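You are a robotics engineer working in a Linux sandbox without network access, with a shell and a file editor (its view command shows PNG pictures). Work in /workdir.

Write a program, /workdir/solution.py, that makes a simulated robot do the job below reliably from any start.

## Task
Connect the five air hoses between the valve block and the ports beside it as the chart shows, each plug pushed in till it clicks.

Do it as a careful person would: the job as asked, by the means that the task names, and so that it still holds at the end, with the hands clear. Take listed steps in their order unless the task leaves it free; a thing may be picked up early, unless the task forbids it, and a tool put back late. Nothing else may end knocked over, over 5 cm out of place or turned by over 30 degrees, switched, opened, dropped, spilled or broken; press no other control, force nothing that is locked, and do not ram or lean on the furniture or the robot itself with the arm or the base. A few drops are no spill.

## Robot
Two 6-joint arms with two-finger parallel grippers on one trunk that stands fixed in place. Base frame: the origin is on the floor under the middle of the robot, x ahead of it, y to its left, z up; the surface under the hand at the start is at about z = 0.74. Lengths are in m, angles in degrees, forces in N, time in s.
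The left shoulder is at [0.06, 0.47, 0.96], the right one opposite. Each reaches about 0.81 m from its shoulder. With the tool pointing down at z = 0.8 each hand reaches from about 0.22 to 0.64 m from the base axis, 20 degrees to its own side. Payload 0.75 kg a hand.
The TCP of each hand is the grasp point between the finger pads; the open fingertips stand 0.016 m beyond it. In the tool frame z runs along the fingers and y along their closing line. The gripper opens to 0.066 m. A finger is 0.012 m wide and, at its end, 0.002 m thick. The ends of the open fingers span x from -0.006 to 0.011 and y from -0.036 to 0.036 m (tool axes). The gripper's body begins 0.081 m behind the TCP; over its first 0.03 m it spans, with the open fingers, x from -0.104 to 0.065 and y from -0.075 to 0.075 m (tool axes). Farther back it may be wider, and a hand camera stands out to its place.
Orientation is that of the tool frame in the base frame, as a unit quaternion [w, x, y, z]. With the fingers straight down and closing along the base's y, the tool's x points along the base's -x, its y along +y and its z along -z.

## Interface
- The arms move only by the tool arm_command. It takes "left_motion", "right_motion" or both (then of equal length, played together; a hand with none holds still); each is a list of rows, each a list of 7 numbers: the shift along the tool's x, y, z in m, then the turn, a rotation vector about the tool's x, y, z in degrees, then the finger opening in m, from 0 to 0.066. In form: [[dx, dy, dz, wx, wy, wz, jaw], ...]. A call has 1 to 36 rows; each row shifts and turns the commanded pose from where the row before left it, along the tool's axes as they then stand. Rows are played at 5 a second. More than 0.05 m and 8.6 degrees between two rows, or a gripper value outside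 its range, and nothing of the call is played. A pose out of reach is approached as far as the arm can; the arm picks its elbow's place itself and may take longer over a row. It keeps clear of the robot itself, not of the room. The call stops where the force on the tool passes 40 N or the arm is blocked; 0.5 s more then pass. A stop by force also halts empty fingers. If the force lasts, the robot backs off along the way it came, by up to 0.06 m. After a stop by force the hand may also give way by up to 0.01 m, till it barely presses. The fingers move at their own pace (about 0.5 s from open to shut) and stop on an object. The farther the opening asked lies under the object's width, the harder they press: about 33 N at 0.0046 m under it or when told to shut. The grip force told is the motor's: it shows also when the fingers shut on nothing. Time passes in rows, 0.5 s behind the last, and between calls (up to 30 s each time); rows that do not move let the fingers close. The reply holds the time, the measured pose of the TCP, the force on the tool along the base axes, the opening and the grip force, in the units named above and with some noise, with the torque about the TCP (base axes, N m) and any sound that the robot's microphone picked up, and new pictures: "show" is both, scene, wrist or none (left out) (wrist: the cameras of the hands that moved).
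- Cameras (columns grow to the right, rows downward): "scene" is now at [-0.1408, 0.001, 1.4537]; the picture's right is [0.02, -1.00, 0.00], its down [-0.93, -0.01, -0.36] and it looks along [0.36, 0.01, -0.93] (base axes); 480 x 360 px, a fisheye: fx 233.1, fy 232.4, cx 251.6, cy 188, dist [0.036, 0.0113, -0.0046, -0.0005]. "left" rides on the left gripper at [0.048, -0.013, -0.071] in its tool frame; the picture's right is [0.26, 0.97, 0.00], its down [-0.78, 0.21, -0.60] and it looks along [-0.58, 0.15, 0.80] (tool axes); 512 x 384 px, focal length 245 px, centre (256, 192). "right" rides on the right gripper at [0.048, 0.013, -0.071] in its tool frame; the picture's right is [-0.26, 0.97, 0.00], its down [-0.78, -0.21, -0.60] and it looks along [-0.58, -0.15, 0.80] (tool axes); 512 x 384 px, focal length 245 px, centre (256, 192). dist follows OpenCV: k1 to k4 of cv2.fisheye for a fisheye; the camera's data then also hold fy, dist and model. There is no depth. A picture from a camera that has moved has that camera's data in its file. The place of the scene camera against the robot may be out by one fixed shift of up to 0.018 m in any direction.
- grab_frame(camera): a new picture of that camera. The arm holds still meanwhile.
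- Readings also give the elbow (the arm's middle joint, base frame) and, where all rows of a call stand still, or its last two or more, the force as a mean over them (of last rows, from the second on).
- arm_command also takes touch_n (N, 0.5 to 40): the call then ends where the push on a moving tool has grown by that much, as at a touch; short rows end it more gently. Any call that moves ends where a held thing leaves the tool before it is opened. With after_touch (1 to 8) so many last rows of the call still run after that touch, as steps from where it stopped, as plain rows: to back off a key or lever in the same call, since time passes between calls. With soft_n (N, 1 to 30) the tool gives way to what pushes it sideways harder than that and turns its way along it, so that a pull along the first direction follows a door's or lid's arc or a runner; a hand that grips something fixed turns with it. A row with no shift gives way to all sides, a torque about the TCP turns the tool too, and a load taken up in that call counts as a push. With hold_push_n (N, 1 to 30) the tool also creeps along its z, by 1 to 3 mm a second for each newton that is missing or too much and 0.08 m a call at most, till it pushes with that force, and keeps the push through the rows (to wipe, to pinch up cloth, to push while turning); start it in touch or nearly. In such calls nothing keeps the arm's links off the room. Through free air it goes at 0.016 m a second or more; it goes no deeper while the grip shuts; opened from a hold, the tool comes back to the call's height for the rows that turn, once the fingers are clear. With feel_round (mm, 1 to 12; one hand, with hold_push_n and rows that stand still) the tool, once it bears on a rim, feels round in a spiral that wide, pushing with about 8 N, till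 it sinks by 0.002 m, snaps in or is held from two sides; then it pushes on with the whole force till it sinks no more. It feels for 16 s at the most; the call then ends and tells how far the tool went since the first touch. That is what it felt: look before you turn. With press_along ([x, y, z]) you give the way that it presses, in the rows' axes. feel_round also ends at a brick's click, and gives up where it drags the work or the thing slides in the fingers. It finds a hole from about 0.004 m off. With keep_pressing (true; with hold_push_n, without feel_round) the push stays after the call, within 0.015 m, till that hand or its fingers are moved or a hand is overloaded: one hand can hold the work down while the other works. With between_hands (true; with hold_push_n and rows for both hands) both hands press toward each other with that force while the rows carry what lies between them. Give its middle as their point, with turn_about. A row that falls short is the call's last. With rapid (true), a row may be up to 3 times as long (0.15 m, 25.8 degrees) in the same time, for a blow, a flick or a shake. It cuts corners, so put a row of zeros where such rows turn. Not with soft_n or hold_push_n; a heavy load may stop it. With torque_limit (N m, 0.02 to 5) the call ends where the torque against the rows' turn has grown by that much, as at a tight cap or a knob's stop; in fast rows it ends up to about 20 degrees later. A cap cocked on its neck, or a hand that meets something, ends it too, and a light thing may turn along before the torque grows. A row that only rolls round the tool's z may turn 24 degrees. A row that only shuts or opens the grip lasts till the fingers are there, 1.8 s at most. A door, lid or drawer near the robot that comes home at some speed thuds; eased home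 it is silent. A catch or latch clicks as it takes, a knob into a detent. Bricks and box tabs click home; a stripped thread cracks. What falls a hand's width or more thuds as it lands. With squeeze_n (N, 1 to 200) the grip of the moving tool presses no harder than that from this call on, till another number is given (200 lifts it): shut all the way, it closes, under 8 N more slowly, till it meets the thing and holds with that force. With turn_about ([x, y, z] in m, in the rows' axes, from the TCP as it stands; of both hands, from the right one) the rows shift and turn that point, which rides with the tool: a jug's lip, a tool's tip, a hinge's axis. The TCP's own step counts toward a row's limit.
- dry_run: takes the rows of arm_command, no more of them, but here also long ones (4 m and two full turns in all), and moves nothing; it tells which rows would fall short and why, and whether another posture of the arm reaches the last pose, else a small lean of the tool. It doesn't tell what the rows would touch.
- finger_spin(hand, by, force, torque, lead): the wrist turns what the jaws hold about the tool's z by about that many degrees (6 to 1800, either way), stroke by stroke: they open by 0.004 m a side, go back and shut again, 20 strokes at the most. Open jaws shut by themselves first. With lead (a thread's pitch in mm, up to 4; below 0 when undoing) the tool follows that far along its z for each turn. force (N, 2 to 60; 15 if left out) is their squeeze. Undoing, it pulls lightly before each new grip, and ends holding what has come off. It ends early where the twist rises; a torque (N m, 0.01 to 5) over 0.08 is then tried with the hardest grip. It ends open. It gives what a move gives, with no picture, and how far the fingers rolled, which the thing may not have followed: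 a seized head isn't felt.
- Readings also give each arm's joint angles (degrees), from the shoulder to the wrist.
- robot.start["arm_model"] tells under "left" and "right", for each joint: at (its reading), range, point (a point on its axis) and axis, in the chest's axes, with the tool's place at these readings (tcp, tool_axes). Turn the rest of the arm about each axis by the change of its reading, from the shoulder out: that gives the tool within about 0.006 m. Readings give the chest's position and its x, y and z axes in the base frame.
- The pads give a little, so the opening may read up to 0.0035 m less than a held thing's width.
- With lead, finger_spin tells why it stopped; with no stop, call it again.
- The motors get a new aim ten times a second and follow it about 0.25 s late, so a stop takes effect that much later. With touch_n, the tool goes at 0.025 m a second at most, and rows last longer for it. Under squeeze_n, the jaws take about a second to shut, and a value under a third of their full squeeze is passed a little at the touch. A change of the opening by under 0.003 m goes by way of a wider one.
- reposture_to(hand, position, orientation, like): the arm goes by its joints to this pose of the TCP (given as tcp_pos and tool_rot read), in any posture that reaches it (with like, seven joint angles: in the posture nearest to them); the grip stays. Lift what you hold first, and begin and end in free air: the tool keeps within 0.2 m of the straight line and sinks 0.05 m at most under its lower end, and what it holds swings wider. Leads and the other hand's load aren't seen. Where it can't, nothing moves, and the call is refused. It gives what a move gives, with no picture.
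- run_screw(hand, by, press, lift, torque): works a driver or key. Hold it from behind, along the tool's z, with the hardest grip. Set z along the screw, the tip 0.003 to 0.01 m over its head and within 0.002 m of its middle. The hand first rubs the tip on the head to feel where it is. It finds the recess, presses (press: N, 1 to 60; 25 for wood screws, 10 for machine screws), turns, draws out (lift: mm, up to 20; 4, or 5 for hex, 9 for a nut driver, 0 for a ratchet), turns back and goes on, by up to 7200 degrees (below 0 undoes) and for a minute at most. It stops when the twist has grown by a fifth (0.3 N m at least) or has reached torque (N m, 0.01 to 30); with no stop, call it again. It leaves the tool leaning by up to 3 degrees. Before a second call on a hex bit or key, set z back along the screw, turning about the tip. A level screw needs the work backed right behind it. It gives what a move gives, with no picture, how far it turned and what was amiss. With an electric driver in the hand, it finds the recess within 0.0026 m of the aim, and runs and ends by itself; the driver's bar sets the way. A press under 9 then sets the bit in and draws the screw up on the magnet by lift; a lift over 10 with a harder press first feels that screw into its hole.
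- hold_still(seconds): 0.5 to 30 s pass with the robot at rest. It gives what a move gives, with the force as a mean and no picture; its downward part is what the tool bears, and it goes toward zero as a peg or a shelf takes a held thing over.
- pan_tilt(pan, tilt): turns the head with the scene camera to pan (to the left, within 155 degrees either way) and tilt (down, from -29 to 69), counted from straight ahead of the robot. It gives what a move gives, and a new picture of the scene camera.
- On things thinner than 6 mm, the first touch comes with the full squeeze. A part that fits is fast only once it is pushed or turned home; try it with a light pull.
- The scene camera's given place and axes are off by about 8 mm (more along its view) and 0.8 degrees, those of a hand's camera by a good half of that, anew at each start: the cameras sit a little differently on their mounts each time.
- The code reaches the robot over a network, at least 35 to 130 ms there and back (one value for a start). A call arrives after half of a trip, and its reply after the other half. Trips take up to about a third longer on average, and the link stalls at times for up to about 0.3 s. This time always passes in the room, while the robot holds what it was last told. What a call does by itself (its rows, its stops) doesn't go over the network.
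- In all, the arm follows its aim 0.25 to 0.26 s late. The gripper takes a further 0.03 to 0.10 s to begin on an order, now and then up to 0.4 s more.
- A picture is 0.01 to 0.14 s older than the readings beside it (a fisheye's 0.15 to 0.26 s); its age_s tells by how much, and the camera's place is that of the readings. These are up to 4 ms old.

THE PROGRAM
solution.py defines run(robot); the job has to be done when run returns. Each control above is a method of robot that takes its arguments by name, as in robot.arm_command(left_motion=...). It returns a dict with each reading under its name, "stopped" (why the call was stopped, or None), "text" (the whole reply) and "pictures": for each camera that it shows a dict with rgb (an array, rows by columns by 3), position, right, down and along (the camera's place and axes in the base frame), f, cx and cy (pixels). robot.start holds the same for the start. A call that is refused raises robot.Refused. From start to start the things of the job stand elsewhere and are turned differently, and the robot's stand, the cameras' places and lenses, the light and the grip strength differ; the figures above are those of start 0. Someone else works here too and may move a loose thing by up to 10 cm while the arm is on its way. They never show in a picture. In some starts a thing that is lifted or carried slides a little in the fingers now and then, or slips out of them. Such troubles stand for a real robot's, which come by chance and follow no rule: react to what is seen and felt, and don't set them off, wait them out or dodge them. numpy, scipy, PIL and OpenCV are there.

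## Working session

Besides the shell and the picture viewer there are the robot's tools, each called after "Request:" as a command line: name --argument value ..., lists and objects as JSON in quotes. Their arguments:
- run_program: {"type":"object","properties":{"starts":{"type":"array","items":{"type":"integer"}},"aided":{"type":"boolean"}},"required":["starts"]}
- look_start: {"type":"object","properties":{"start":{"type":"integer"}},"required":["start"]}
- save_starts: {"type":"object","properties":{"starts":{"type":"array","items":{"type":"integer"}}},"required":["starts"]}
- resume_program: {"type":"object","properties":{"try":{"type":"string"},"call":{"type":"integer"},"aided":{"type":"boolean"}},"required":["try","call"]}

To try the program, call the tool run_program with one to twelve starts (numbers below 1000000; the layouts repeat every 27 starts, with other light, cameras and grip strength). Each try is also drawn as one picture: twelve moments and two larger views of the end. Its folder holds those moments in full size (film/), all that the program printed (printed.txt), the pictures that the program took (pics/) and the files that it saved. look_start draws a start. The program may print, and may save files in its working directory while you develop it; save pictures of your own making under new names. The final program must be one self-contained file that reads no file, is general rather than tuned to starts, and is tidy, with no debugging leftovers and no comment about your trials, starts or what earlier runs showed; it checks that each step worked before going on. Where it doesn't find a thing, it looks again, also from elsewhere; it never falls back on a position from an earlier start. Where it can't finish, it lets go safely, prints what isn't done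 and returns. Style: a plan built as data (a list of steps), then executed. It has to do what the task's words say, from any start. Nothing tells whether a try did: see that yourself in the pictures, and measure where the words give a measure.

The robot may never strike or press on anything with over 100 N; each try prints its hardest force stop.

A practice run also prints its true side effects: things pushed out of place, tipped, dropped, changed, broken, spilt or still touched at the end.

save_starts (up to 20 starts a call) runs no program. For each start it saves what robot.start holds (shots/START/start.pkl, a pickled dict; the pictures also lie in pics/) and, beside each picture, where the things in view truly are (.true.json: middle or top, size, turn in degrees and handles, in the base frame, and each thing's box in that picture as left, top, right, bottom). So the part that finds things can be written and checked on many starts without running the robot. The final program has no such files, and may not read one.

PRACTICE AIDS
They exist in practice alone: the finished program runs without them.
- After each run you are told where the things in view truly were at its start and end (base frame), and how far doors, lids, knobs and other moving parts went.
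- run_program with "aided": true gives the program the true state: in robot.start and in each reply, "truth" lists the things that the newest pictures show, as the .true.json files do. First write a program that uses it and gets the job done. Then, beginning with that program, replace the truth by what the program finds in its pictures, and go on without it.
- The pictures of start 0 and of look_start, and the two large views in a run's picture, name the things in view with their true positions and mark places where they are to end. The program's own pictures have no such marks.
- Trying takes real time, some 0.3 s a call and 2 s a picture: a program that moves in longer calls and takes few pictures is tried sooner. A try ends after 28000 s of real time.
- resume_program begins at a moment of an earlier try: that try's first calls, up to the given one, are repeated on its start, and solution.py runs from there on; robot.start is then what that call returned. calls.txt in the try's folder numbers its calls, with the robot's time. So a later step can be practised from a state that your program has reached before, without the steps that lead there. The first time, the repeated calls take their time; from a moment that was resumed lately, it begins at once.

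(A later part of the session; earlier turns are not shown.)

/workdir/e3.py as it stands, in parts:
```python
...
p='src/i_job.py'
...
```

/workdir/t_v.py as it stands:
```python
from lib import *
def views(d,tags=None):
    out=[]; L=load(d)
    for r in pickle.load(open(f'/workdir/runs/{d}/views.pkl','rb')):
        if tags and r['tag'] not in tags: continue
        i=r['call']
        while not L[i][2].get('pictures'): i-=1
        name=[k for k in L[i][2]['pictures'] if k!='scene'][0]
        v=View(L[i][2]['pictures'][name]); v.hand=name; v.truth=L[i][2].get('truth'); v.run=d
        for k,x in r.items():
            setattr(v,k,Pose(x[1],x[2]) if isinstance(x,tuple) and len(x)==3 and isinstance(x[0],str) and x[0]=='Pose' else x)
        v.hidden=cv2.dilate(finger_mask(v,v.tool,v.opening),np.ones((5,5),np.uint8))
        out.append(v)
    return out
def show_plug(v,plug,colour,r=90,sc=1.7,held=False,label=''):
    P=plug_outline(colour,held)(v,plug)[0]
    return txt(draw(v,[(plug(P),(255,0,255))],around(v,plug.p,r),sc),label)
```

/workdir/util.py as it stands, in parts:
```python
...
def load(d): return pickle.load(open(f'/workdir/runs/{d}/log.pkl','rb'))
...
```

Request:
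run_program --starts '[108,109,110,112,113,114,115,116,117,118]'

```text
start 108: the program ran to its end; ended at 1212 s after 531 calls; force stops 0; side effects: none; picture: runs/026_start108/film.png
truly, at the start (base frame, m): blue air hose middle [0.455, 0.072, 0.743]; blue hose plug middle [0.475, 0.303, 0.748], turned 173.0 degrees; blue hose plug middle [0.431, -0.16, 0.748], turned 176.0 degrees; white air hose middle [0.461, -0.173, 0.743]; white hose plug middle [0.496, 0.057, 0.748], turned 172.0 degrees; white hose plug middle [0.427, -0.404, 0.748], turned 172.0 degrees; red air hose middle [0.425, 0.092, 0.744]; red hose plug middle [0.377, 0.32, 0.748], turned -167.0 degrees; red hose plug middle [0.481, -0.134, 0.748], turned -165.0 degrees; green air hose middle [0.347, -0.065, 0.743]; green hose plug middle [0.335, 0.168, 0.748], turned -177.0 degrees; green hose plug middle [0.359, -0.297, 0.748], turned -177.0 degrees; yellow air hose middle [0.291, -0.002, 0.743]; yellow hose plug middle [0.287, 0.231, 0.748], turned -179.0 degrees; yellow hose plug middle [0.294, -0.235, 0.748], turned -179.0 degrees
truly, at the end (base frame, m): blue air hose middle [0.387, 0.135, 0.761]; blue hose plug middle [0.499, 0.025, 0.785], turned -90.0 degrees; white air hose middle [0.395, -0.06, 0.763]; white hose plug middle [0.499, 0.07, 0.785], turned 90.0 degrees; red air hose middle [0.385, 0.054, 0.759]; red hose plug middle [0.499, 0.155, 0.785], turned 90.0 degrees; red hose plug middle [0.499, -0.02, 0.785], turned -90.0 degrees; green air hose middle [0.381, -0.187, 0.76]; green hose plug middle [0.499, -0.11, 0.785], turned 89.0 degrees; yellow air hose middle [0.393, -0.195, 0.765]; yellow hose plug middle [0.499, -0.065, 0.785],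 turned 89.0 degrees; yellow hose plug middle [0.499, -0.325, 0.785], turned -90.0 degrees; red-banded pack middle [0.307, -0.574, 0.765], turned 0.0 degrees; blue-banded pack middle [0.392, -0.574, 0.765], turned 0.0 degrees; yellow-banded pack middle [0.477, -0.574, 0.765], turned 0.0 degrees; green-banded pack middle [0.562, -0.574, 0.765], turned 0.0 degrees
  trouble: the right arm was stopped in row 2 (right hand): the held thing left the tool; the commanded pose is now the measured one
  trouble: the left arm was stopped in row 2 (left hand): the held thing left the tool; the commanded pose is now the measured one
white hose: joins 1 and SUCK
blue hose: joins 2 and FOLD
red hose: joins 3 and BACK
yellow hose: joins 4 and EJECT
green hose: joins 5 and BLOW

start 109: the program ran to its end; ended at 1307 s after 572 calls; force stops 0; side effects: none; picture: runs/026_start109/film.png
truly, at the start (base frame, m): blue air hose middle [0.481, 0.16, 0.744]; blue hose plug middle [0.498, 0.392, 0.748], turned 178.0 degrees; blue hose plug middle [0.475, -0.07, 0.748], turned -170.0 degrees; white air hose middle [0.488, 0.087, 0.744]; white hose plug middle [0.486, 0.319, 0.748], turned 180.0 degrees; white hose plug middle [0.488, -0.145, 0.748], turned 179.0 degrees; red air hose middle [0.433, 0.063, 0.743]; red hose plug middle [0.414, 0.295, 0.748], turned -175.0 degrees; red hose plug middle [0.452, -0.169, 0.748], turned -175.0 degrees; green air hose middle [0.441, -0.063, 0.743]; green hose plug middle [0.43, 0.168, 0.752], turned -167.0 degrees; green hose plug middle [0.419, -0.295, 0.748], turned 173.0 degrees; yellow air hose middle [0.291, 0.174, 0.743]; yellow hose plug middle [0.291, 0.407, 0.748], turned 180.0 degrees; yellow hose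 plug middle [0.29, -0.059, 0.748], turned 180.0 degrees
truly, at the end (base frame, m): blue air hose middle [0.389, 0.228, 0.76]; blue hose plug middle [0.499, 0.125, 0.785], turned -90.0 degrees; white air hose middle [0.395, 0.036, 0.763]; white hose plug middle [0.499, 0.17, 0.785], turned 90.0 degrees; white hose plug middle [0.499, -0.095, 0.785], turned -90.0 degrees; red air hose middle [0.437, 0.175, 0.757]; red hose plug middle [0.499, 0.08, 0.785], turned -89.0 degrees; green air hose middle [0.386, -0.103, 0.764]; green hose plug middle [0.499, -0.01, 0.785], turned -90.0 degrees; yellow air hose middle [0.392, -0.099, 0.77]; yellow hose plug middle [0.499, 0.035, 0.785], turned 91.0 degrees; red-banded pack middle [0.307, -0.474, 0.765], turned 0.0 degrees; blue-banded pack middle [0.392, -0.474, 0.765], turned 0.0 degrees; yellow-banded pack middle [0.477, -0.474, 0.765], turned 0.0 degrees; green-banded pack middle [0.562, -0.474, 0.765], turned 0.0 degrees; order carton left bottom flap middle [0.335, -0.71, 0.749], turned to 0.0 degrees (shut 90.0, open 0.0)
truly, parts that move: order carton left bottom flap turns from 90 (shut) to 0 (open) degrees: 0 at the start, 0 to 0 on the way, 0 at the end; order carton front bottom flap turns from 90 (shut) to 0 (open) degrees: 0 at the start, 0 to 0 on the way, 0 at the end
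  trouble: the blue plug is no longer where it was seen
  trouble: the fingers do not hold the thing
white hose: joins 1 and SUCK
blue hose: joins 2 and FOLD
red hose: joins 3 and BACK
yellow hose: joins 4 and EJECT
green hose: joins 5 and BLOW

start 110: the program ran to its end; ended at 986 s after 480 calls; force stops 0; side effects: none; picture: runs/026_start110/film.png
truly, at the start (base frame, m): blue air hose middle [0.536, -0.12, 0.743]; blue hose plug middle [0.552, 0.112, 0.748], turned 176.0 degrees; blue hose plug middle [0.519, -0.352, 0.748], turned 176.0 degrees; white air hose middle [0.481, -0.129, 0.743]; white hose plug middle [0.476, 0.104, 0.748], turned -179.0 degrees; white hose plug middle [0.485, -0.362, 0.748], turned -179.0 degrees; red air hose middle [0.413, -0.045, 0.743]; red hose plug middle [0.417, 0.188, 0.748], turned 179.0 degrees; red hose plug middle [0.409, -0.278, 0.748], turned 179.0 degrees; green air hose middle [0.358, -0.244, 0.743]; green hose plug middle [0.387, -0.013, 0.748], turned 173.0 degrees; green hose plug middle [0.329, -0.475, 0.748], turned 173.0 degrees; yellow air hose middle [0.332, -0.125, 0.743]; yellow hose plug middle [0.336, 0.108, 0.748], turned 179.0 degrees; yellow hose plug middle [0.328, -0.358, 0.748], turned 179.0 degrees
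truly, at the end (base frame, m): blue air hose middle [0.439, 0.032, 0.76]; blue hose plug middle [0.549, 0.145, 0.785], turned 90.0 degrees; white air hose middle [0.446, -0.163, 0.759]; white hose plug middle [0.549, -0.03, 0.785], turned 90.0 degrees; white hose plug middle [0.549, -0.295, 0.785], turned -90.0 degrees; red air hose middle [0.434, -0.045, 0.763]; red hose plug middle [0.549, 0.055, 0.784], turned 87.0 degrees; green air hose middle [0.431, -0.292, 0.76]; green hose plug middle [0.549, -0.36, 0.785], turned -90.0 degrees; yellow air hose middle [0.443, -0.295, 0.766]; yellow hose plug middle [0.549, -0.425, 0.785], turned -90.0 degrees; red-banded pack middle [0.357, -0.674, 0.765], turned 0.0 degrees; five-cup stack middle [0.57, 0.53, 0.773], turned -115.0 degrees; blue-banded pack middle [0.442, -0.674, 0.765], turned 0.0 degrees; yellow-banded pack middle [0.527, -0.674, 0.765], turned 0.0 degrees; stiff clear sleeve middle [0.69, 0.495, 0.819], turned -90.0 degrees
white hose: joins 1 and SUCK
blue hose: joins 2 and FOLD
red hose: joins 3 and BACK
yellow hose: joins 4 and EJECT
green hose: joins 5 and BLOW

start 112: the program ran to its end; ended at 1055 s after 483 calls; force stops 0; side effects: none; picture: runs/026_start112/film.png
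truly, at the start (base frame, m): blue air hose middle [0.469, 0.085, 0.743]; blue hose plug middle [0.473, 0.318, 0.748], turned 179.0 degrees; blue hose plug middle [0.465, -0.148, 0.748], turned 179.0 degrees; white air hose middle [0.433, -0.165, 0.743]; white hose plug middle [0.455, 0.067, 0.748], turned 178.0 degrees; white hose plug middle [0.401, -0.396, 0.748], turned 172.0 degrees; red air hose middle [0.431, 0.0, 0.744]; red hose plug middle [0.423, 0.233, 0.748], turned -179.0 degrees; red hose plug middle [0.466, -0.228, 0.748], turned -159.0 degrees; green air hose middle [0.354, 0.042, 0.743]; green hose plug middle [0.326, 0.274, 0.748], turned -173.0 degrees; green hose plug middle [0.383, -0.189, 0.748], turned -173.0 degrees; yellow air hose middle [0.278, 0.062, 0.743]; yellow hose plug middle [0.281, 0.295, 0.748], turned 179.0 degrees; yellow hose plug middle [0.276, -0.171, 0.748], turned 179.0 degrees
truly, at the end (base frame, m): blue air hose middle [0.389, 0.128, 0.759]; blue hose plug middle [0.499, 0.025, 0.785], turned -91.0 degrees; white air hose middle [0.396, -0.064, 0.761]; white hose plug middle [0.499, 0.07, 0.785], turned 90.0 degrees; red air hose middle [0.389, 0.04, 0.766]; red hose plug middle [0.499, 0.155, 0.785], turned -90.0 degrees; red hose plug middle [0.499, -0.02, 0.785], turned -90.0 degrees; green air hose middle [0.381, -0.186, 0.76]; green hose plug middle [0.499, -0.11, 0.785], turned 90.0 degrees; green hose plug middle [0.499, -0.26, 0.785], turned -90.0 degrees; yellow air hose middle [0.393, -0.195, 0.765]; yellow hose plug middle [0.499, -0.065, 0.785], turned 90.0 degrees; yellow hose plug middle [0.499, -0.325, 0.785], turned -90.0 degrees; red-banded pack middle [0.307, -0.574, 0.765], turned 0.0 degrees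; blue-banded pack middle [0.392, -0.574, 0.765], turned 0.0 degrees; yellow-banded pack middle [0.477, -0.574, 0.765], turned 0.0 degrees
  trouble: the fingers do not hold the thing
white hose: joins 1 and SUCK
blue hose: joins 2 and FOLD
red hose: joins 3 and BACK
yellow hose: joins 4 and EJECT
green hose: joins 5 and BLOW

start 113: the program ran to its end; ended at 1190 s after 534 calls; force stops 0; side effects: none; picture: runs/026_start113/film.png
truly, at the start (base frame, m): blue air hose middle [0.467, -0.029, 0.744]; blue hose plug middle [0.476, 0.201, 0.748], turned 170.0 degrees; blue hose plug middle [0.441, -0.254, 0.748], turned 158.0 degrees; white air hose middle [0.422, -0.184, 0.743]; white hose plug middle [0.498, 0.035, 0.748], turned 162.0 degrees; white hose plug middle [0.359, -0.408, 0.748], turned 163.0 degrees; red air hose middle [0.389, 0.017, 0.743]; red hose plug middle [0.394, 0.25, 0.748], turned 179.0 degrees; red hose plug middle [0.383, -0.216, 0.748], turned 179.0 degrees; green air hose middle [0.356, -0.079, 0.743]; green hose plug middle [0.34, 0.153, 0.748], turned -176.0 degrees; green hose plug middle [0.371, -0.312, 0.748], turned -176.0 degrees; yellow air hose middle [0.278, 0.019, 0.743]; yellow hose plug middle [0.279, 0.252, 0.748], turned 180.0 degrees; yellow hose plug middle [0.278, -0.214, 0.748], turned 180.0 degrees; air line chart middle [0.713, -0.051, 0.923], turned -100.0 degrees
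truly, at the end (base frame, m): blue air hose middle [0.39, 0.075, 0.761]; blue hose plug middle [0.499, 0.195, 0.785], turned 90.0 degrees; blue hose plug middle [0.499, -0.025, 0.785], turned -90.0 degrees; white air hose middle [0.396, -0.115, 0.762]; white hose plug middle [0.499, 0.02, 0.785], turned -91.0 degrees; red air hose middle [0.387, -0.006, 0.762]; red hose plug middle [0.499, 0.105, 0.785], turned 88.0 degrees; red hose plug middle [0.499, -0.07, 0.785], turned -90.0 degrees; green air hose middle [0.381, -0.235, 0.761]; green hose plug middle [0.499, -0.31, 0.785], turned -90.0 degrees; yellow air hose middle [0.393, -0.245, 0.766]; yellow hose plug middle [0.499, -0.115, 0.785], turned 89.0 degrees; yellow hose plug middle [0.499, -0.375, 0.785], turned -90.0 degrees; red-banded pack middle [0.307, -0.624, 0.765], turned 0.0 degrees; blue-banded pack middle [0.392, -0.624, 0.765], turned 0.0 degrees; five-cup stack middle [0.52, 0.58, 0.773], turned -115.0 degrees
  trouble: the blue plug is no longer where it was seen
white hose: joins 1 and SUCK
blue hose: joins 2 and FOLD
red hose: joins 3 and BACK
yellow hose: joins 4 and EJECT
green hose: joins 5 and BLOW

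start 114: the program ran to its end; ended at 998 s after 467 calls; force stops 0; side effects: none; picture: runs/026_start114/film.png
truly, at the start (base frame, m): blue air hose middle [0.429, 0.07, 0.743]; blue hose plug middle [0.442, -0.162, 0.748], turned -175.0 degrees; white air hose middle [0.432, -0.067, 0.744]; white hose plug middle [0.489, 0.157, 0.748], turned 168.0 degrees; white hose plug middle [0.328, -0.27, 0.748], turned 135.0 degrees; red air hose middle [0.359, -0.129, 0.743]; red hose plug middle [0.365, 0.104, 0.748], turned -179.0 degrees; red hose plug middle [0.351, -0.362, 0.748], turned 179.0 degrees; green air hose middle [0.359, -0.154, 0.744]; green hose plug middle [0.318, 0.069, 0.748], turned 174.0 degrees; green hose plug middle [0.411, -0.377, 0.748], turned -178.0 degrees; yellow air hose middle [0.3, 0.077, 0.743]; yellow hose plug middle [0.305, 0.31, 0.748], turned 179.0 degrees; yellow hose plug middle [0.295, -0.156, 0.748], turned 179.0 degrees
truly, at the end (base frame, m): blue air hose middle [0.395, 0.117, 0.759]; blue hose plug middle [0.499, 0.025, 0.785], turned -90.0 degrees; white air hose middle [0.407, -0.082, 0.759]; white hose plug middle [0.499, 0.07, 0.785], turned 90.0 degrees; red air hose middle [0.394, 0.038, 0.758]; red hose plug middle [0.499, 0.155, 0.785], turned 90.0 degrees; red hose plug middle [0.499, -0.02, 0.785], turned -90.0 degrees; green air hose middle [0.383, -0.175, 0.759]; green hose plug middle [0.499, -0.11, 0.785], turned 90.0 degrees; green hose plug middle [0.499, -0.26, 0.785], turned -90.0 degrees; yellow air hose middle [0.393, -0.196, 0.764]; yellow hose plug middle [0.499, -0.065, 0.785], turned 90.0 degrees; yellow hose plug middle [0.499, -0.325, 0.785], turned -90.0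 degrees; red-banded pack middle [0.307, -0.574, 0.765], turned 0.0 degrees; blue-banded pack middle [0.392, -0.574, 0.765], turned 0.0 degrees; yellow-banded pack middle [0.477, -0.574, 0.765], turned 0.0 degrees
white hose: joins 1 and SUCK
blue hose: joins 2 and FOLD
red hose: joins 3 and BACK
yellow hose: joins 4 and EJECT
green hose: joins 5 and BLOW

start 115: the program ran to its end; ended at 4062 s after 1481 calls; force stops 0; side effects: air yellow hose a on the floor; air yellow hose b on the floor; picture: runs/026_start115/film.png
truly, at the start (base frame, m): blue air hose middle [0.498, -0.011, 0.744]; blue hose plug middle [0.516, 0.221, 0.748], turned 175.0 degrees; blue hose plug middle [0.463, -0.241, 0.748], turned 166.0 degrees; white air hose middle [0.487, -0.187, 0.743]; white hose plug middle [0.48, 0.046, 0.748], turned -179.0 degrees; white hose plug middle [0.493, -0.42, 0.748], turned -178.0 degrees; red air hose middle [0.38, -0.133, 0.743]; red hose plug middle [0.374, 0.097, 0.748], turned 174.0 degrees; red hose plug middle [0.384, -0.363, 0.748], turned 173.0 degrees; green air hose middle [0.41, -0.055, 0.744]; green hose plug middle [0.442, 0.173, 0.748], turned 178.0 degrees; green hose plug middle [0.337, -0.273, 0.748], turned 165.0 degrees; yellow air hose middle [0.294, -0.167, 0.743]; yellow hose plug middle [0.279, 0.066, 0.748], turned -176.0 degrees; yellow hose plug middle [0.31, -0.399, 0.748], turned -176.0 degrees
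truly, at the end (base frame, m): blue air hose middle [0.429, 0.053, 0.765]; blue hose plug middle [0.499, 0.145, 0.785], turned 90.0 degrees; white air hose middle [0.408, -0.18, 0.76]; white hose plug middle [0.499, -0.03, 0.785], turned 89.0 degrees; white hose plug middle [0.499, -0.295, 0.785], turned -90.0 degrees; red air hose middle [0.404, -0.072, 0.759]; red hose plug middle [0.499, 0.055, 0.785], turned 90.0 degrees; green air hose middle [0.383, -0.29, 0.761]; green hose plug middle [0.499, -0.209, 0.785], turned 89.0 degrees; green hose plug middle [0.499, -0.36, 0.785], turned -90.0 degrees; five-cup stack middle [0.52, 0.53, 0.773], turned -115.0 degrees; red-banded pack middle [0.307, -0.674, 0.765], turned 0.0 degrees; blue-banded pack middle [0.392, -0.674, 0.765], turned 0.0 degrees; stiff clear sleeve middle [0.64, 0.495, 0.819], turned -90.0 degrees; yellow-banded pack middle [0.477, -0.674, 0.765], turned 0.0 degrees; green-banded pack middle [0.562, -0.674, 0.765], turned 0.0 degrees
  trouble: the blue hose is no longer where it was seen
  trouble: the blue plug is no longer where it was seen
  trouble: the blue plug is no longer where it was seen
  trouble: the blue plug is no longer where it was seen
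  trouble: the blue plug is no longer where it was seen
  trouble: the blue plug is no longer where it was seen
  trouble: the blue hose is no longer where it was seen
  trouble: something is in the fingers' way
  trouble: the blue hose is not connected
  trouble: something is in the fingers' way
  trouble: the left arm was sent out of reach
  trouble: the left arm was sent out of reach
  trouble: the yellow hose is no longer where it was seen
  trouble: no hand can get at the plug
  trouble: the right arm was sent out of reach
  trouble: the left arm was sent out of reach
  trouble: the left arm was sent out of reach
  trouble: the yellow hose is not connected
  trouble: the left arm was sent out of reach
  trouble: the left arm was sent out of reach
  trouble: the left arm was sent out of reach
  trouble: the yellow hose is no longer where it was seen
  trouble: the yellow hose is no longer where it was seen
  trouble: the right arm was sent out of reach
  trouble: the right arm was sent out of reach
  trouble: the yellow hose is not connected
  trouble: the left arm was sent out of reach
  trouble: the left arm was sent out of reach
  trouble: the right arm was sent out of reach
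  trouble: the left arm was sent out of reach
  trouble: the left arm was sent out of reach
  trouble: the yellow hose is no longer where it was seen
  trouble: the left arm was sent out of reach
  trouble: the yellow hose is not connected
white hose: joins 1 and SUCK
blue hose: joins 2 and FOLD
red hose: joins 3 and BACK
yellow hose: NOT connected to 4 and EJECT
green hose: joins 5 and BLOW

start 116: the program ran to its end; ended at 1033 s after 487 calls; force stops 0; side effects: none; picture: runs/026_start116/film.png
truly, at the start (base frame, m): blue air hose middle [0.456, 0.081, 0.743]; blue hose plug middle [0.461, 0.314, 0.748], turned 179.0 degrees; blue hose plug middle [0.45, -0.152, 0.748], turned 179.0 degrees; white air hose middle [0.468, -0.077, 0.743]; white hose plug middle [0.474, 0.156, 0.748], turned 178.0 degrees; white hose plug middle [0.462, -0.31, 0.748], turned 178.0 degrees; red air hose middle [0.398, 0.091, 0.743]; red hose plug middle [0.423, 0.323, 0.748], turned 174.0 degrees; red hose plug middle [0.372, -0.141, 0.748], turned 174.0 degrees; green air hose middle [0.419, -0.069, 0.743]; green hose plug middle [0.418, 0.164, 0.748], turned -180.0 degrees; green hose plug middle [0.421, -0.302, 0.748], turned -180.0 degrees; yellow air hose middle [0.303, -0.08, 0.743]; yellow hose plug middle [0.296, 0.153, 0.748], turned -178.0 degrees; yellow hose plug middle [0.31, -0.313, 0.748], turned -178.0 degrees
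truly, at the end (base frame, m): blue air hose middle [0.388, 0.127, 0.761]; blue hose plug middle [0.499, 0.025, 0.785], turned -90.0 degrees; white air hose middle [0.396, -0.063, 0.76]; white hose plug middle [0.499, 0.07, 0.785], turned 90.0 degrees; red air hose middle [0.388, 0.047, 0.762]; red hose plug middle [0.499, 0.155, 0.785], turned 90.0 degrees; red hose plug middle [0.499, -0.02, 0.785], turned -90.0 degrees; green air hose middle [0.388, -0.215, 0.761]; green hose plug middle [0.499, -0.11, 0.785], turned -91.0 degrees; yellow air hose middle [0.393, -0.197, 0.764]; yellow hose plug middle [0.499, -0.065, 0.785], turned 90.0 degrees; yellow hose plug middle [0.499, -0.325, 0.785], turned -90.0 degrees; red-banded pack middle [0.307, -0.574, 0.765], turned 0.0 degrees; blue-banded pack middle [0.392, -0.574, 0.765], turned 0.0 degrees; yellow-banded pack middle [0.477, -0.574, 0.765], turned 0.0 degrees; five-cup stack middle [0.52, 0.63, 0.773], turned -115.0 degrees
  trouble: the white plug is no longer where it was seen
white hose: joins 1 and SUCK
blue hose: joins 2 and FOLD
red hose: joins 3 and BACK
yellow hose: joins 4 and EJECT
green hose: joins 5 and BLOW

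start 117: the program ran to its end; ended at 1313 s after 556 calls; force stops 0; side effects: none; picture: runs/026_start117/film.png
truly, at the start (base frame, m): blue air hose middle [0.48, 0.098, 0.743]; blue hose plug middle [0.496, 0.33, 0.748], turned 176.0 degrees; blue hose plug middle [0.465, -0.135, 0.748], turned 176.0 degrees; white air hose middle [0.484, -0.045, 0.743]; white hose plug middle [0.498, 0.188, 0.748], turned 176.0 degrees; white hose plug middle [0.468, -0.278, 0.748], turned 176.0 degrees; red air hose middle [0.379, -0.128, 0.744]; red hose plug middle [0.344, 0.102, 0.748], turned -167.0 degrees; red hose plug middle [0.404, -0.36, 0.748], turned -174.0 degrees; green air hose middle [0.305, -0.1, 0.743]; green hose plug middle [0.318, 0.132, 0.748], turned 177.0 degrees; green hose plug middle [0.291, -0.333, 0.748], turned 176.0 degrees; yellow air hose middle [0.35, 0.049, 0.744]; yellow hose plug middle [0.417, 0.271, 0.748], turned 165.0 degrees; yellow hose plug middle [0.246, -0.157, 0.748], turned 142.0 degrees; air line chart middle [0.74, -0.042, 0.923], turned -76.0 degrees
truly, at the end (base frame, m): blue air hose middle [0.389, 0.128, 0.762]; blue hose plug middle [0.499, 0.245, 0.785], turned 90.0 degrees; blue hose plug middle [0.499, 0.025, 0.785], turned -90.0 degrees; white air hose middle [0.395, -0.063, 0.761]; white hose plug middle [0.499, 0.07, 0.785], turned 90.0 degrees; red air hose middle [0.388, 0.053, 0.759]; red hose plug middle [0.499, 0.155, 0.785], turned 91.0 degrees; red hose plug middle [0.499, -0.02, 0.785], turned -90.0 degrees; green air hose middle [0.383, -0.175, 0.759]; green hose plug middle [0.499, -0.11, 0.785], turned 90.0 degrees; yellow air hose middle [0.393, -0.195, 0.764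]; yellow hose plug middle [0.498, -0.065, 0.785], turned 90.0 degrees; yellow hose plug middle [0.499, -0.325, 0.785], turned -90.0 degrees; red-banded pack middle [0.307, -0.574, 0.765], turned 0.0 degrees; blue-banded pack middle [0.392, -0.574, 0.765], turned 0.0 degrees; yellow-banded pack middle [0.477, -0.574, 0.765], turned 0.0 degrees
  trouble: the white plug is no longer where it was seen
white hose: joins 1 and SUCK
blue hose: joins 2 and FOLD
red hose: joins 3 and BACK
yellow hose: joins 4 and EJECT
green hose: joins 5 and BLOW

start 118: the program ran to its end; ended at 1090 s after 499 calls; force stops 0; side effects: none; picture: runs/026_start118/film.png
truly, at the start (base frame, m): blue air hose middle [0.48, -0.031, 0.743]; blue hose plug middle [0.479, 0.202, 0.748], turned -180.0 degrees; blue hose plug middle [0.48, -0.264, 0.748], turned -180.0 degrees; white air hose middle [0.436, -0.159, 0.743]; white hose plug middle [0.419, 0.073, 0.748], turned -176.0 degrees; white hose plug middle [0.454, -0.392, 0.748], turned -176.0 degrees; red air hose middle [0.372, 0.033, 0.744]; red hose plug middle [0.368, 0.263, 0.748], turned -171.0 degrees; red hose plug middle [0.327, -0.193, 0.748], turned 168.0 degrees; green air hose middle [0.343, -0.097, 0.744]; green hose plug middle [0.257, 0.116, 0.748], turned -142.0 degrees; green hose plug middle [0.382, -0.325, 0.748], turned -173.0 degrees; yellow air hose middle [0.311, 0.014, 0.743]; yellow hose plug middle [0.327, 0.246, 0.748], turned 178.0 degrees; yellow hose plug middle [0.294, -0.218, 0.748], turned 176.0 degrees
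truly, at the end (base frame, m): blue air hose middle [0.387, 0.134, 0.762]; blue hose plug middle [0.499, 0.245, 0.785], turned 90.0 degrees; blue hose plug middle [0.498, 0.025, 0.785], turned -89.0 degrees; white air hose middle [0.396, -0.064, 0.759]; white hose plug middle [0.499, 0.07, 0.785], turned 91.0 degrees; red air hose middle [0.383, 0.062, 0.761]; red hose plug middle [0.499, 0.155, 0.785], turned 90.0 degrees; red hose plug middle [0.499, -0.02, 0.785], turned -90.0 degrees; green air hose middle [0.383, -0.174, 0.76]; green hose plug middle [0.499, -0.11, 0.785], turned 90.0 degrees; yellow air hose middle [0.393, -0.195, 0.765]; yellow hose plug middle [0.499, -0.065, 0.785], turned 90.0 degrees; yellow hose plug middle [0.499, -0.325, 0.785], turned -90.0 degrees; red-banded pack middle [0.307, -0.574, 0.765], turned 0.0 degrees; blue-banded pack middle [0.392, -0.574, 0.765], turned 0.0 degrees; yellow-banded pack middle [0.477, -0.574, 0.765], turned 0.0 degrees
  trouble: the blue plug is no longer where it was seen
  trouble: the fingers do not hold the thing
white hose: joins 1 and SUCK
blue hose: joins 2 and FOLD
red hose: joins 3 and BACK
yellow hose: joins 4 and EJECT
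green hose: joins 5 and BLOW
```

```bash
cd /workdir; d=runs/026_start115; ls $d; ls $d/pics | wc -l; ls $d/pics | head -6; ls $d/film; sed -n '1,3p;100,102p' $d/calls.txt | cut -c1-250; grep -n -i "thud" $d/calls.txt | cut -c1-200 | head; cat $d/pics/$(ls $d/pics | grep json | sed -n 30p) | head -c 600
```

```text
calls.txt
film
film.png
pics
printed.txt
solution.py
1510
000_left.json
000_left.png
000_right.json
000_right.png
000_scene.json
000_scene.png
00_0s.png
01_80s.png
02_189s.png
03_379s.png
04_735s.png
05_1014s.png
06_1386s.png
07_1902s.png
08_2602s.png
09_3044s.png
10_3553s.png
11_4062s.png
1 0.8 s reposture_to
2 3.0 s arm_command
3 4.2 s arm_command
100 291.1 s arm_command
101 292.7 s arm_command
102 295.1 s arm_command
{"position": [0.26, 0.1859, 1.0232], "right": [-0.1285, 0.9917, 0.0098], "down": [0.8003, 0.0979, 0.5915], "along": [0.5856, 0.0839, -0.8062], "f": 245.2, "cx": 256.0, "cy": 192.0, "age_s": 0.024}
```

View /workdir/runs/026_start115/film.png

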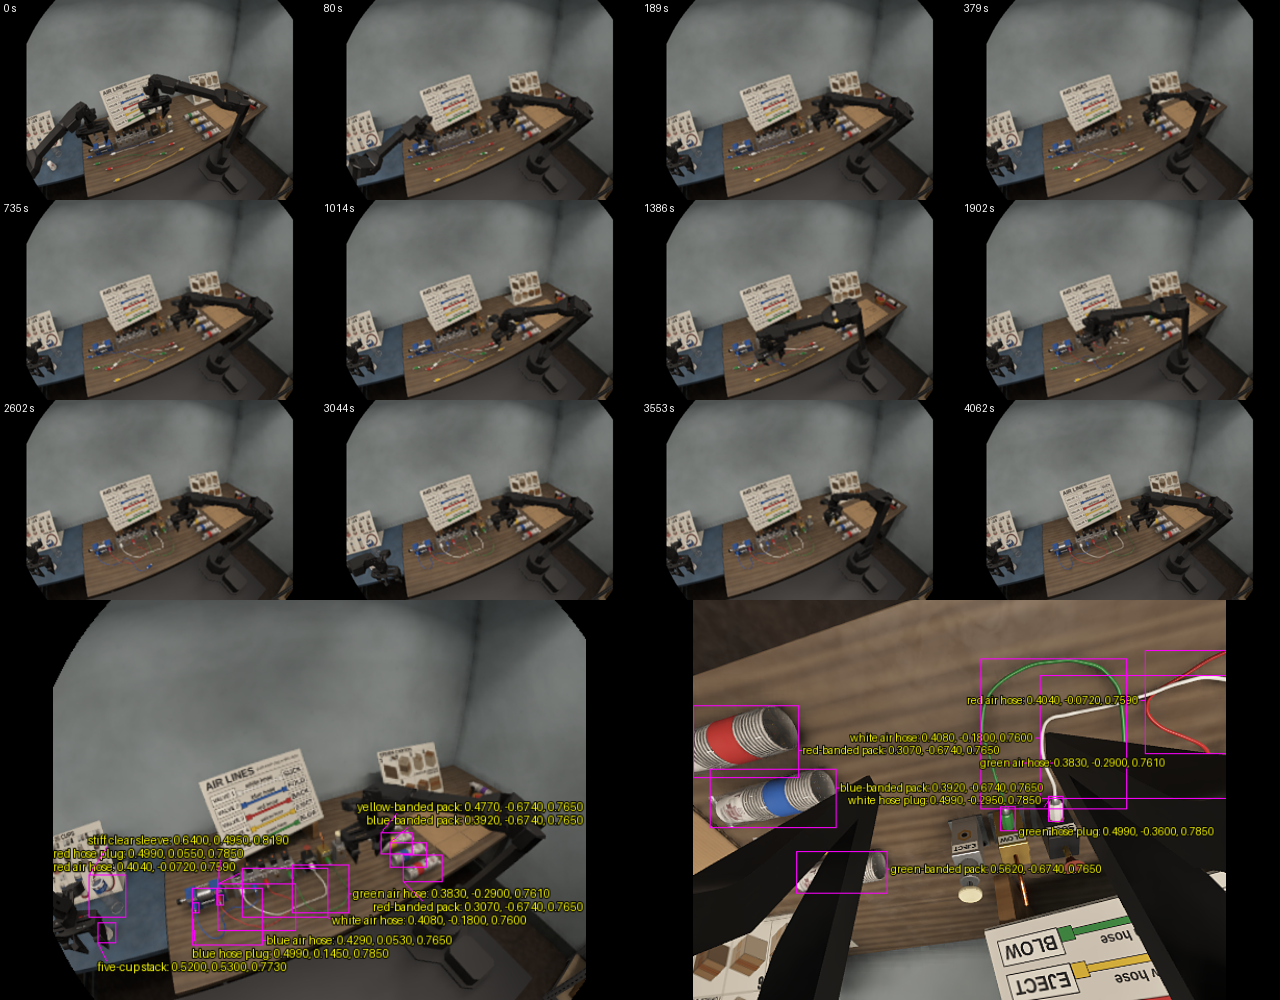

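```bash
cd /workdir; cat > t_sheet.py <<'E'
import sys,glob,cv2,numpy as np,os
d,spec=sys.argv[1:3]; W=int(sys.argv[3]) if len(sys.argv)>3 else 256
F={int(os.path.basename(f).split('_')[0]):f for f in sorted(glob.glob(f'runs/{d}/pics/*.png')) if 'scene' not in f}
K=sorted(F); ids=[]
for s in spec.split(','):
    if ':' in s:
        a,b,*c=map(int,s.split(':')); ids+=[k for k in K if a<=k<=b][::c[0] if c else 1]
    else: ids.append(min(K,key=lambda k:abs(k-int(s))))
n=1800//W; ims=[]
for k in ids:
    im=cv2.resize(cv2.imread(F[k])[::-1,::-1],(W,W*3//4),interpolation=cv2.INTER_AREA); cv2.putText(im,os.path.basename(F[k])[:-4],(3,14),0,.5,(0,255,255),1); ims.append(im)
ims+=[0*ims[0]]*(-len(ims)%n)
cv2.imwrite('v/a.png',np.vstack([np.hstack(ims[i:i+n]) for i in range(0,len(ims),n)])); print(K[-1],len(K),len(ids))
E
ls runs/026_start115/pics | grep png | sort -n | sed -n '20,24p;750,760p' | tr '\n' ' '; awk '$2>1900 && !a{print;a=1} $2>2600 && !b{print;b=1}' runs/026_start115/calls.txt; python t_sheet.py 026_start115 25:330:7 225
```

```text
030_left.png 032_left.png 033_left.png 035_left.png 036_left.png 1552_right.png 1553_right.png 1554_right.png 1555_right.png 1557_left.png 1558_left.png 687 1901.8 s arm_command
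962 2602.2 s arm_command
1558 753 22
```

View /workdir/v/a.png

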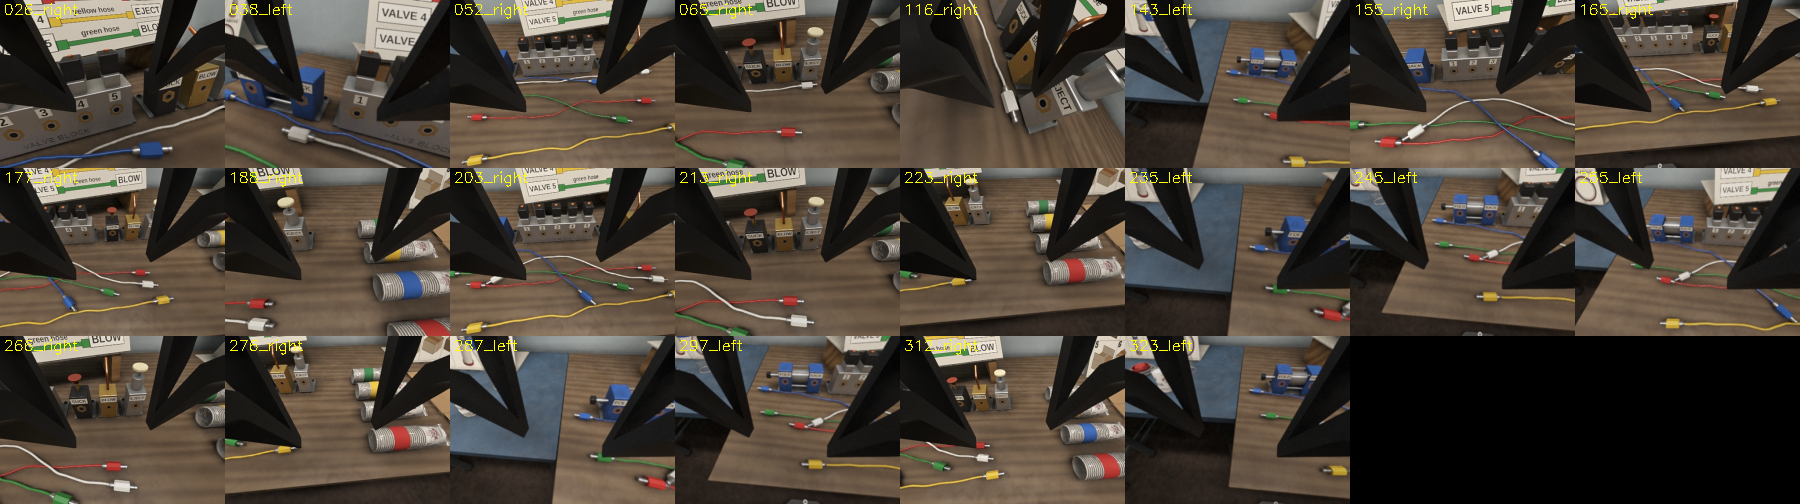

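```bash
cd /workdir && python t_sheet.py 026_start115 690:1010:3 200
```

```text
1558 753 40
```

View /workdir/v/a.png

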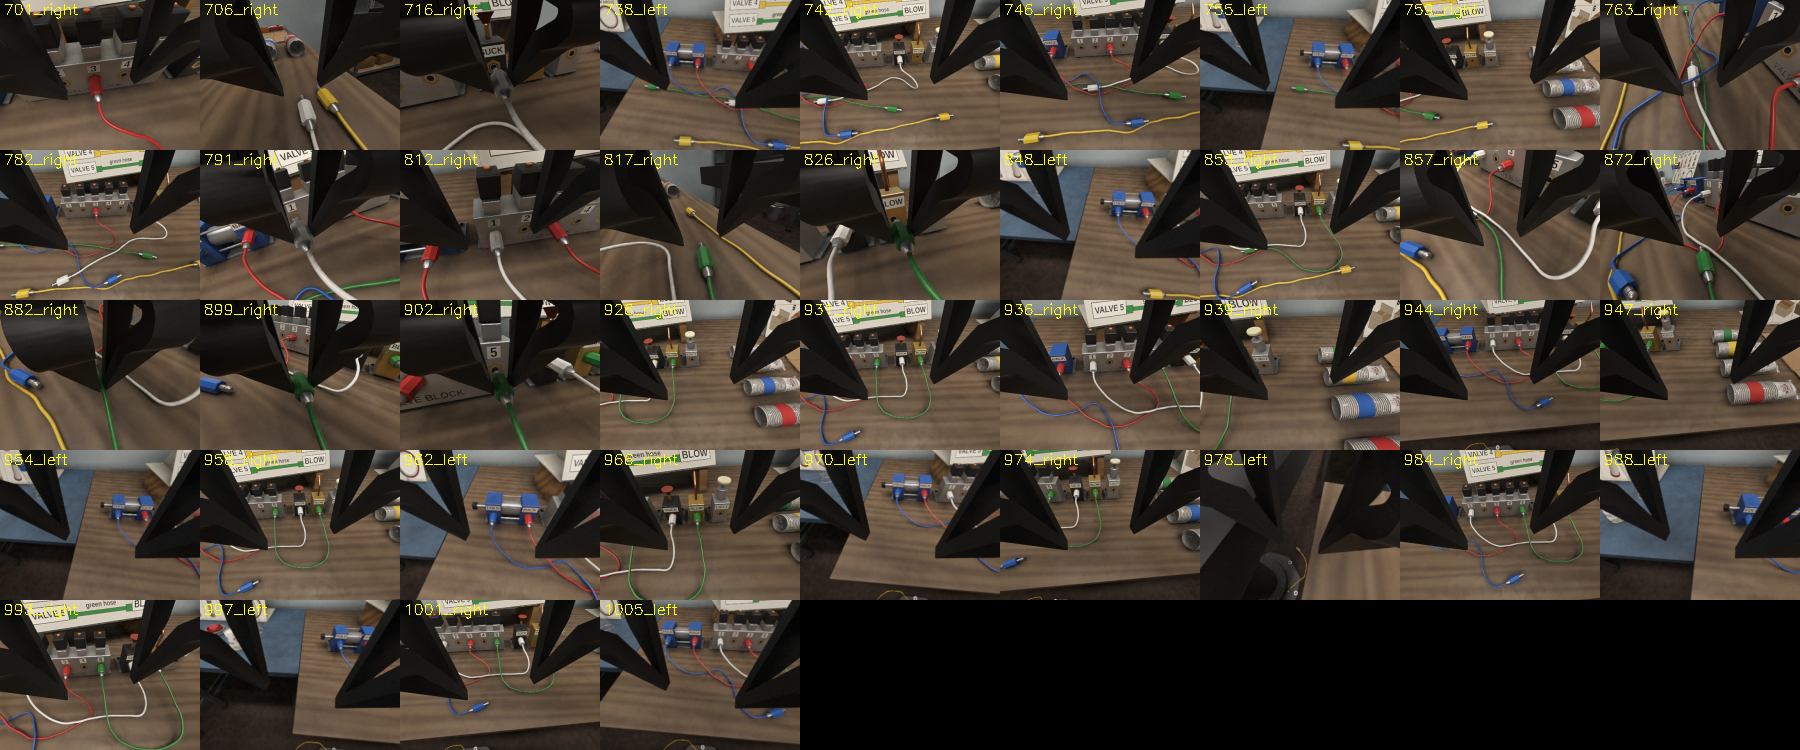

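```bash
cd /workdir && python t_sheet.py 026_start115 853,866:900 360
```

```text
1558 753 10
```

View /workdir/v/a.png

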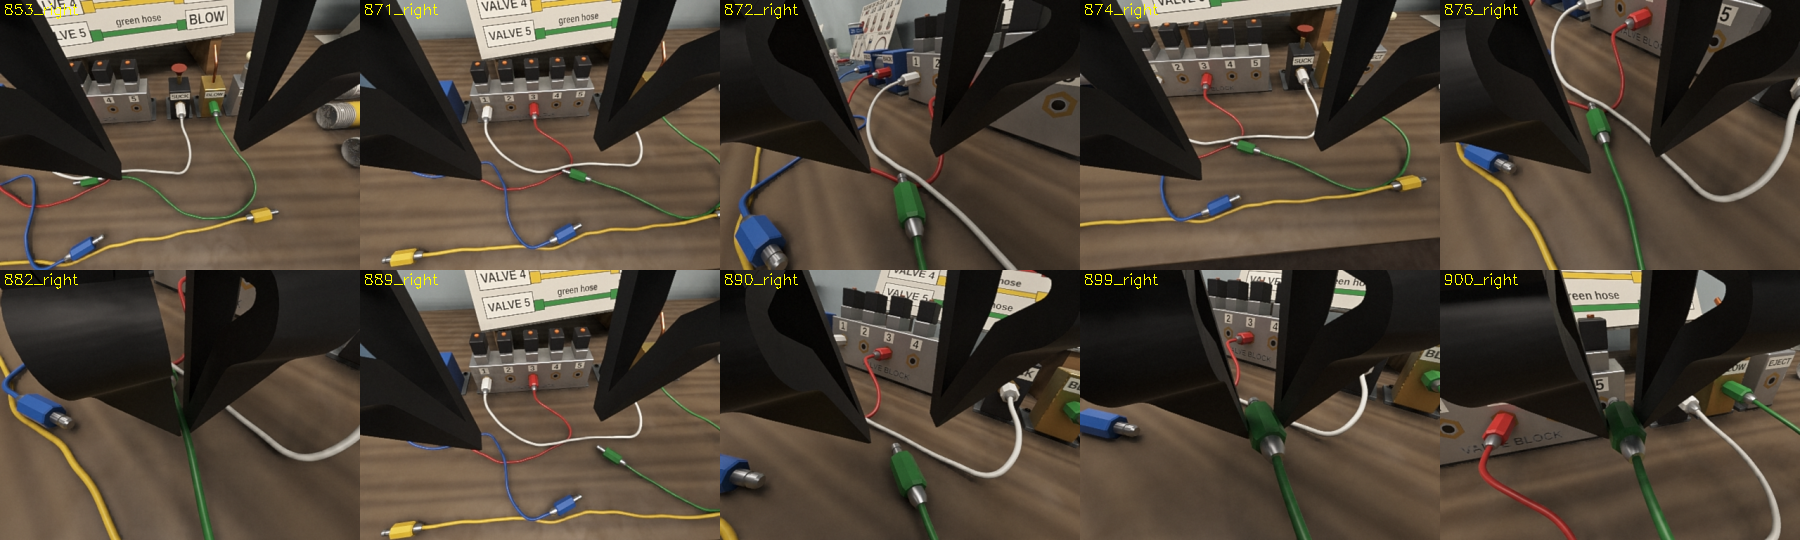

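```bash
cd /workdir && cat > t_edge.py <<'E'
from t_v import *
for d in sorted(glob.glob('runs/02[0145]*')):
    d=d[5:]
    try: L=load(d); P=views(d,['survey'])[0].panel
    except Exception as e: continue
    face=.513 if P.p[0]<.54 else .563; first={}; low={}
    for i,(n,k,r) in enumerate(L):
        for t in r.get('truth') or []:
            if 'hose plug' in t['name']:
                c=t['name'][0]; x=t['centre'][0]-face
                if i<45: first[c]=min(first.get(c,0),x)
                if x<low.get(c,(0,))[0]: low[c]=(x,i)
    o=[f"{c}{first.get(c,0)*1e3:.0f}>{x*1e3:.0f}@{i}" for c,(x,i) in low.items() if x<-.235 and x<first.get(c,0)-.005]
    if o: print(d,*o)
E
python t_edge.py; python - <<'E'
import json,glob,os,numpy as np
ids=[]
for f in glob.glob('/workdir/runs/026_start115/pics/*left.json'):
    j=json.load(open(f)); k=int(os.path.basename(f).split('_')[0])
    if 55<k<690 and j['position'][2]<0.9: ids.append(k)
print(sorted(ids))
E
```

```text
020_start9 g-222>-256@460
021_start10 y-219>-256@396
021_start11 g-175>-254@363 y-175>-269@499
021_start12 g-217>-257@434 y-232>-256@500
021_start16 r-173>-253@185
021_start2 g-234>-254@341
021_start3 r-174>-255@164 g-205>-258@291
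021_start4 g-187>-257@346
021_start5 g-173>-252@375 y-235>-245@435
021_start8 w-51>-254@270
024_start24 y-222>-260@361
025_start19 b-224>-245@119
025_start26 y-240>-258@360
025_start3 y-233>-242@364
[68, 75, 100, 107, 137, 140, 170, 196, 301, 332, 386, 392, 432, 441, 442, 443, 444, 553, 564, 572, 578, 580, 581, 582, 595, 596, 597, 612, 613, 614, 628, 643, 649, 650, 651, 652]
```

```bash
cd /workdir && python t_sheet.py 026_start115 137,139,140,170,196,301,332,386,392,432 360
```

```text
1558 753 10
```

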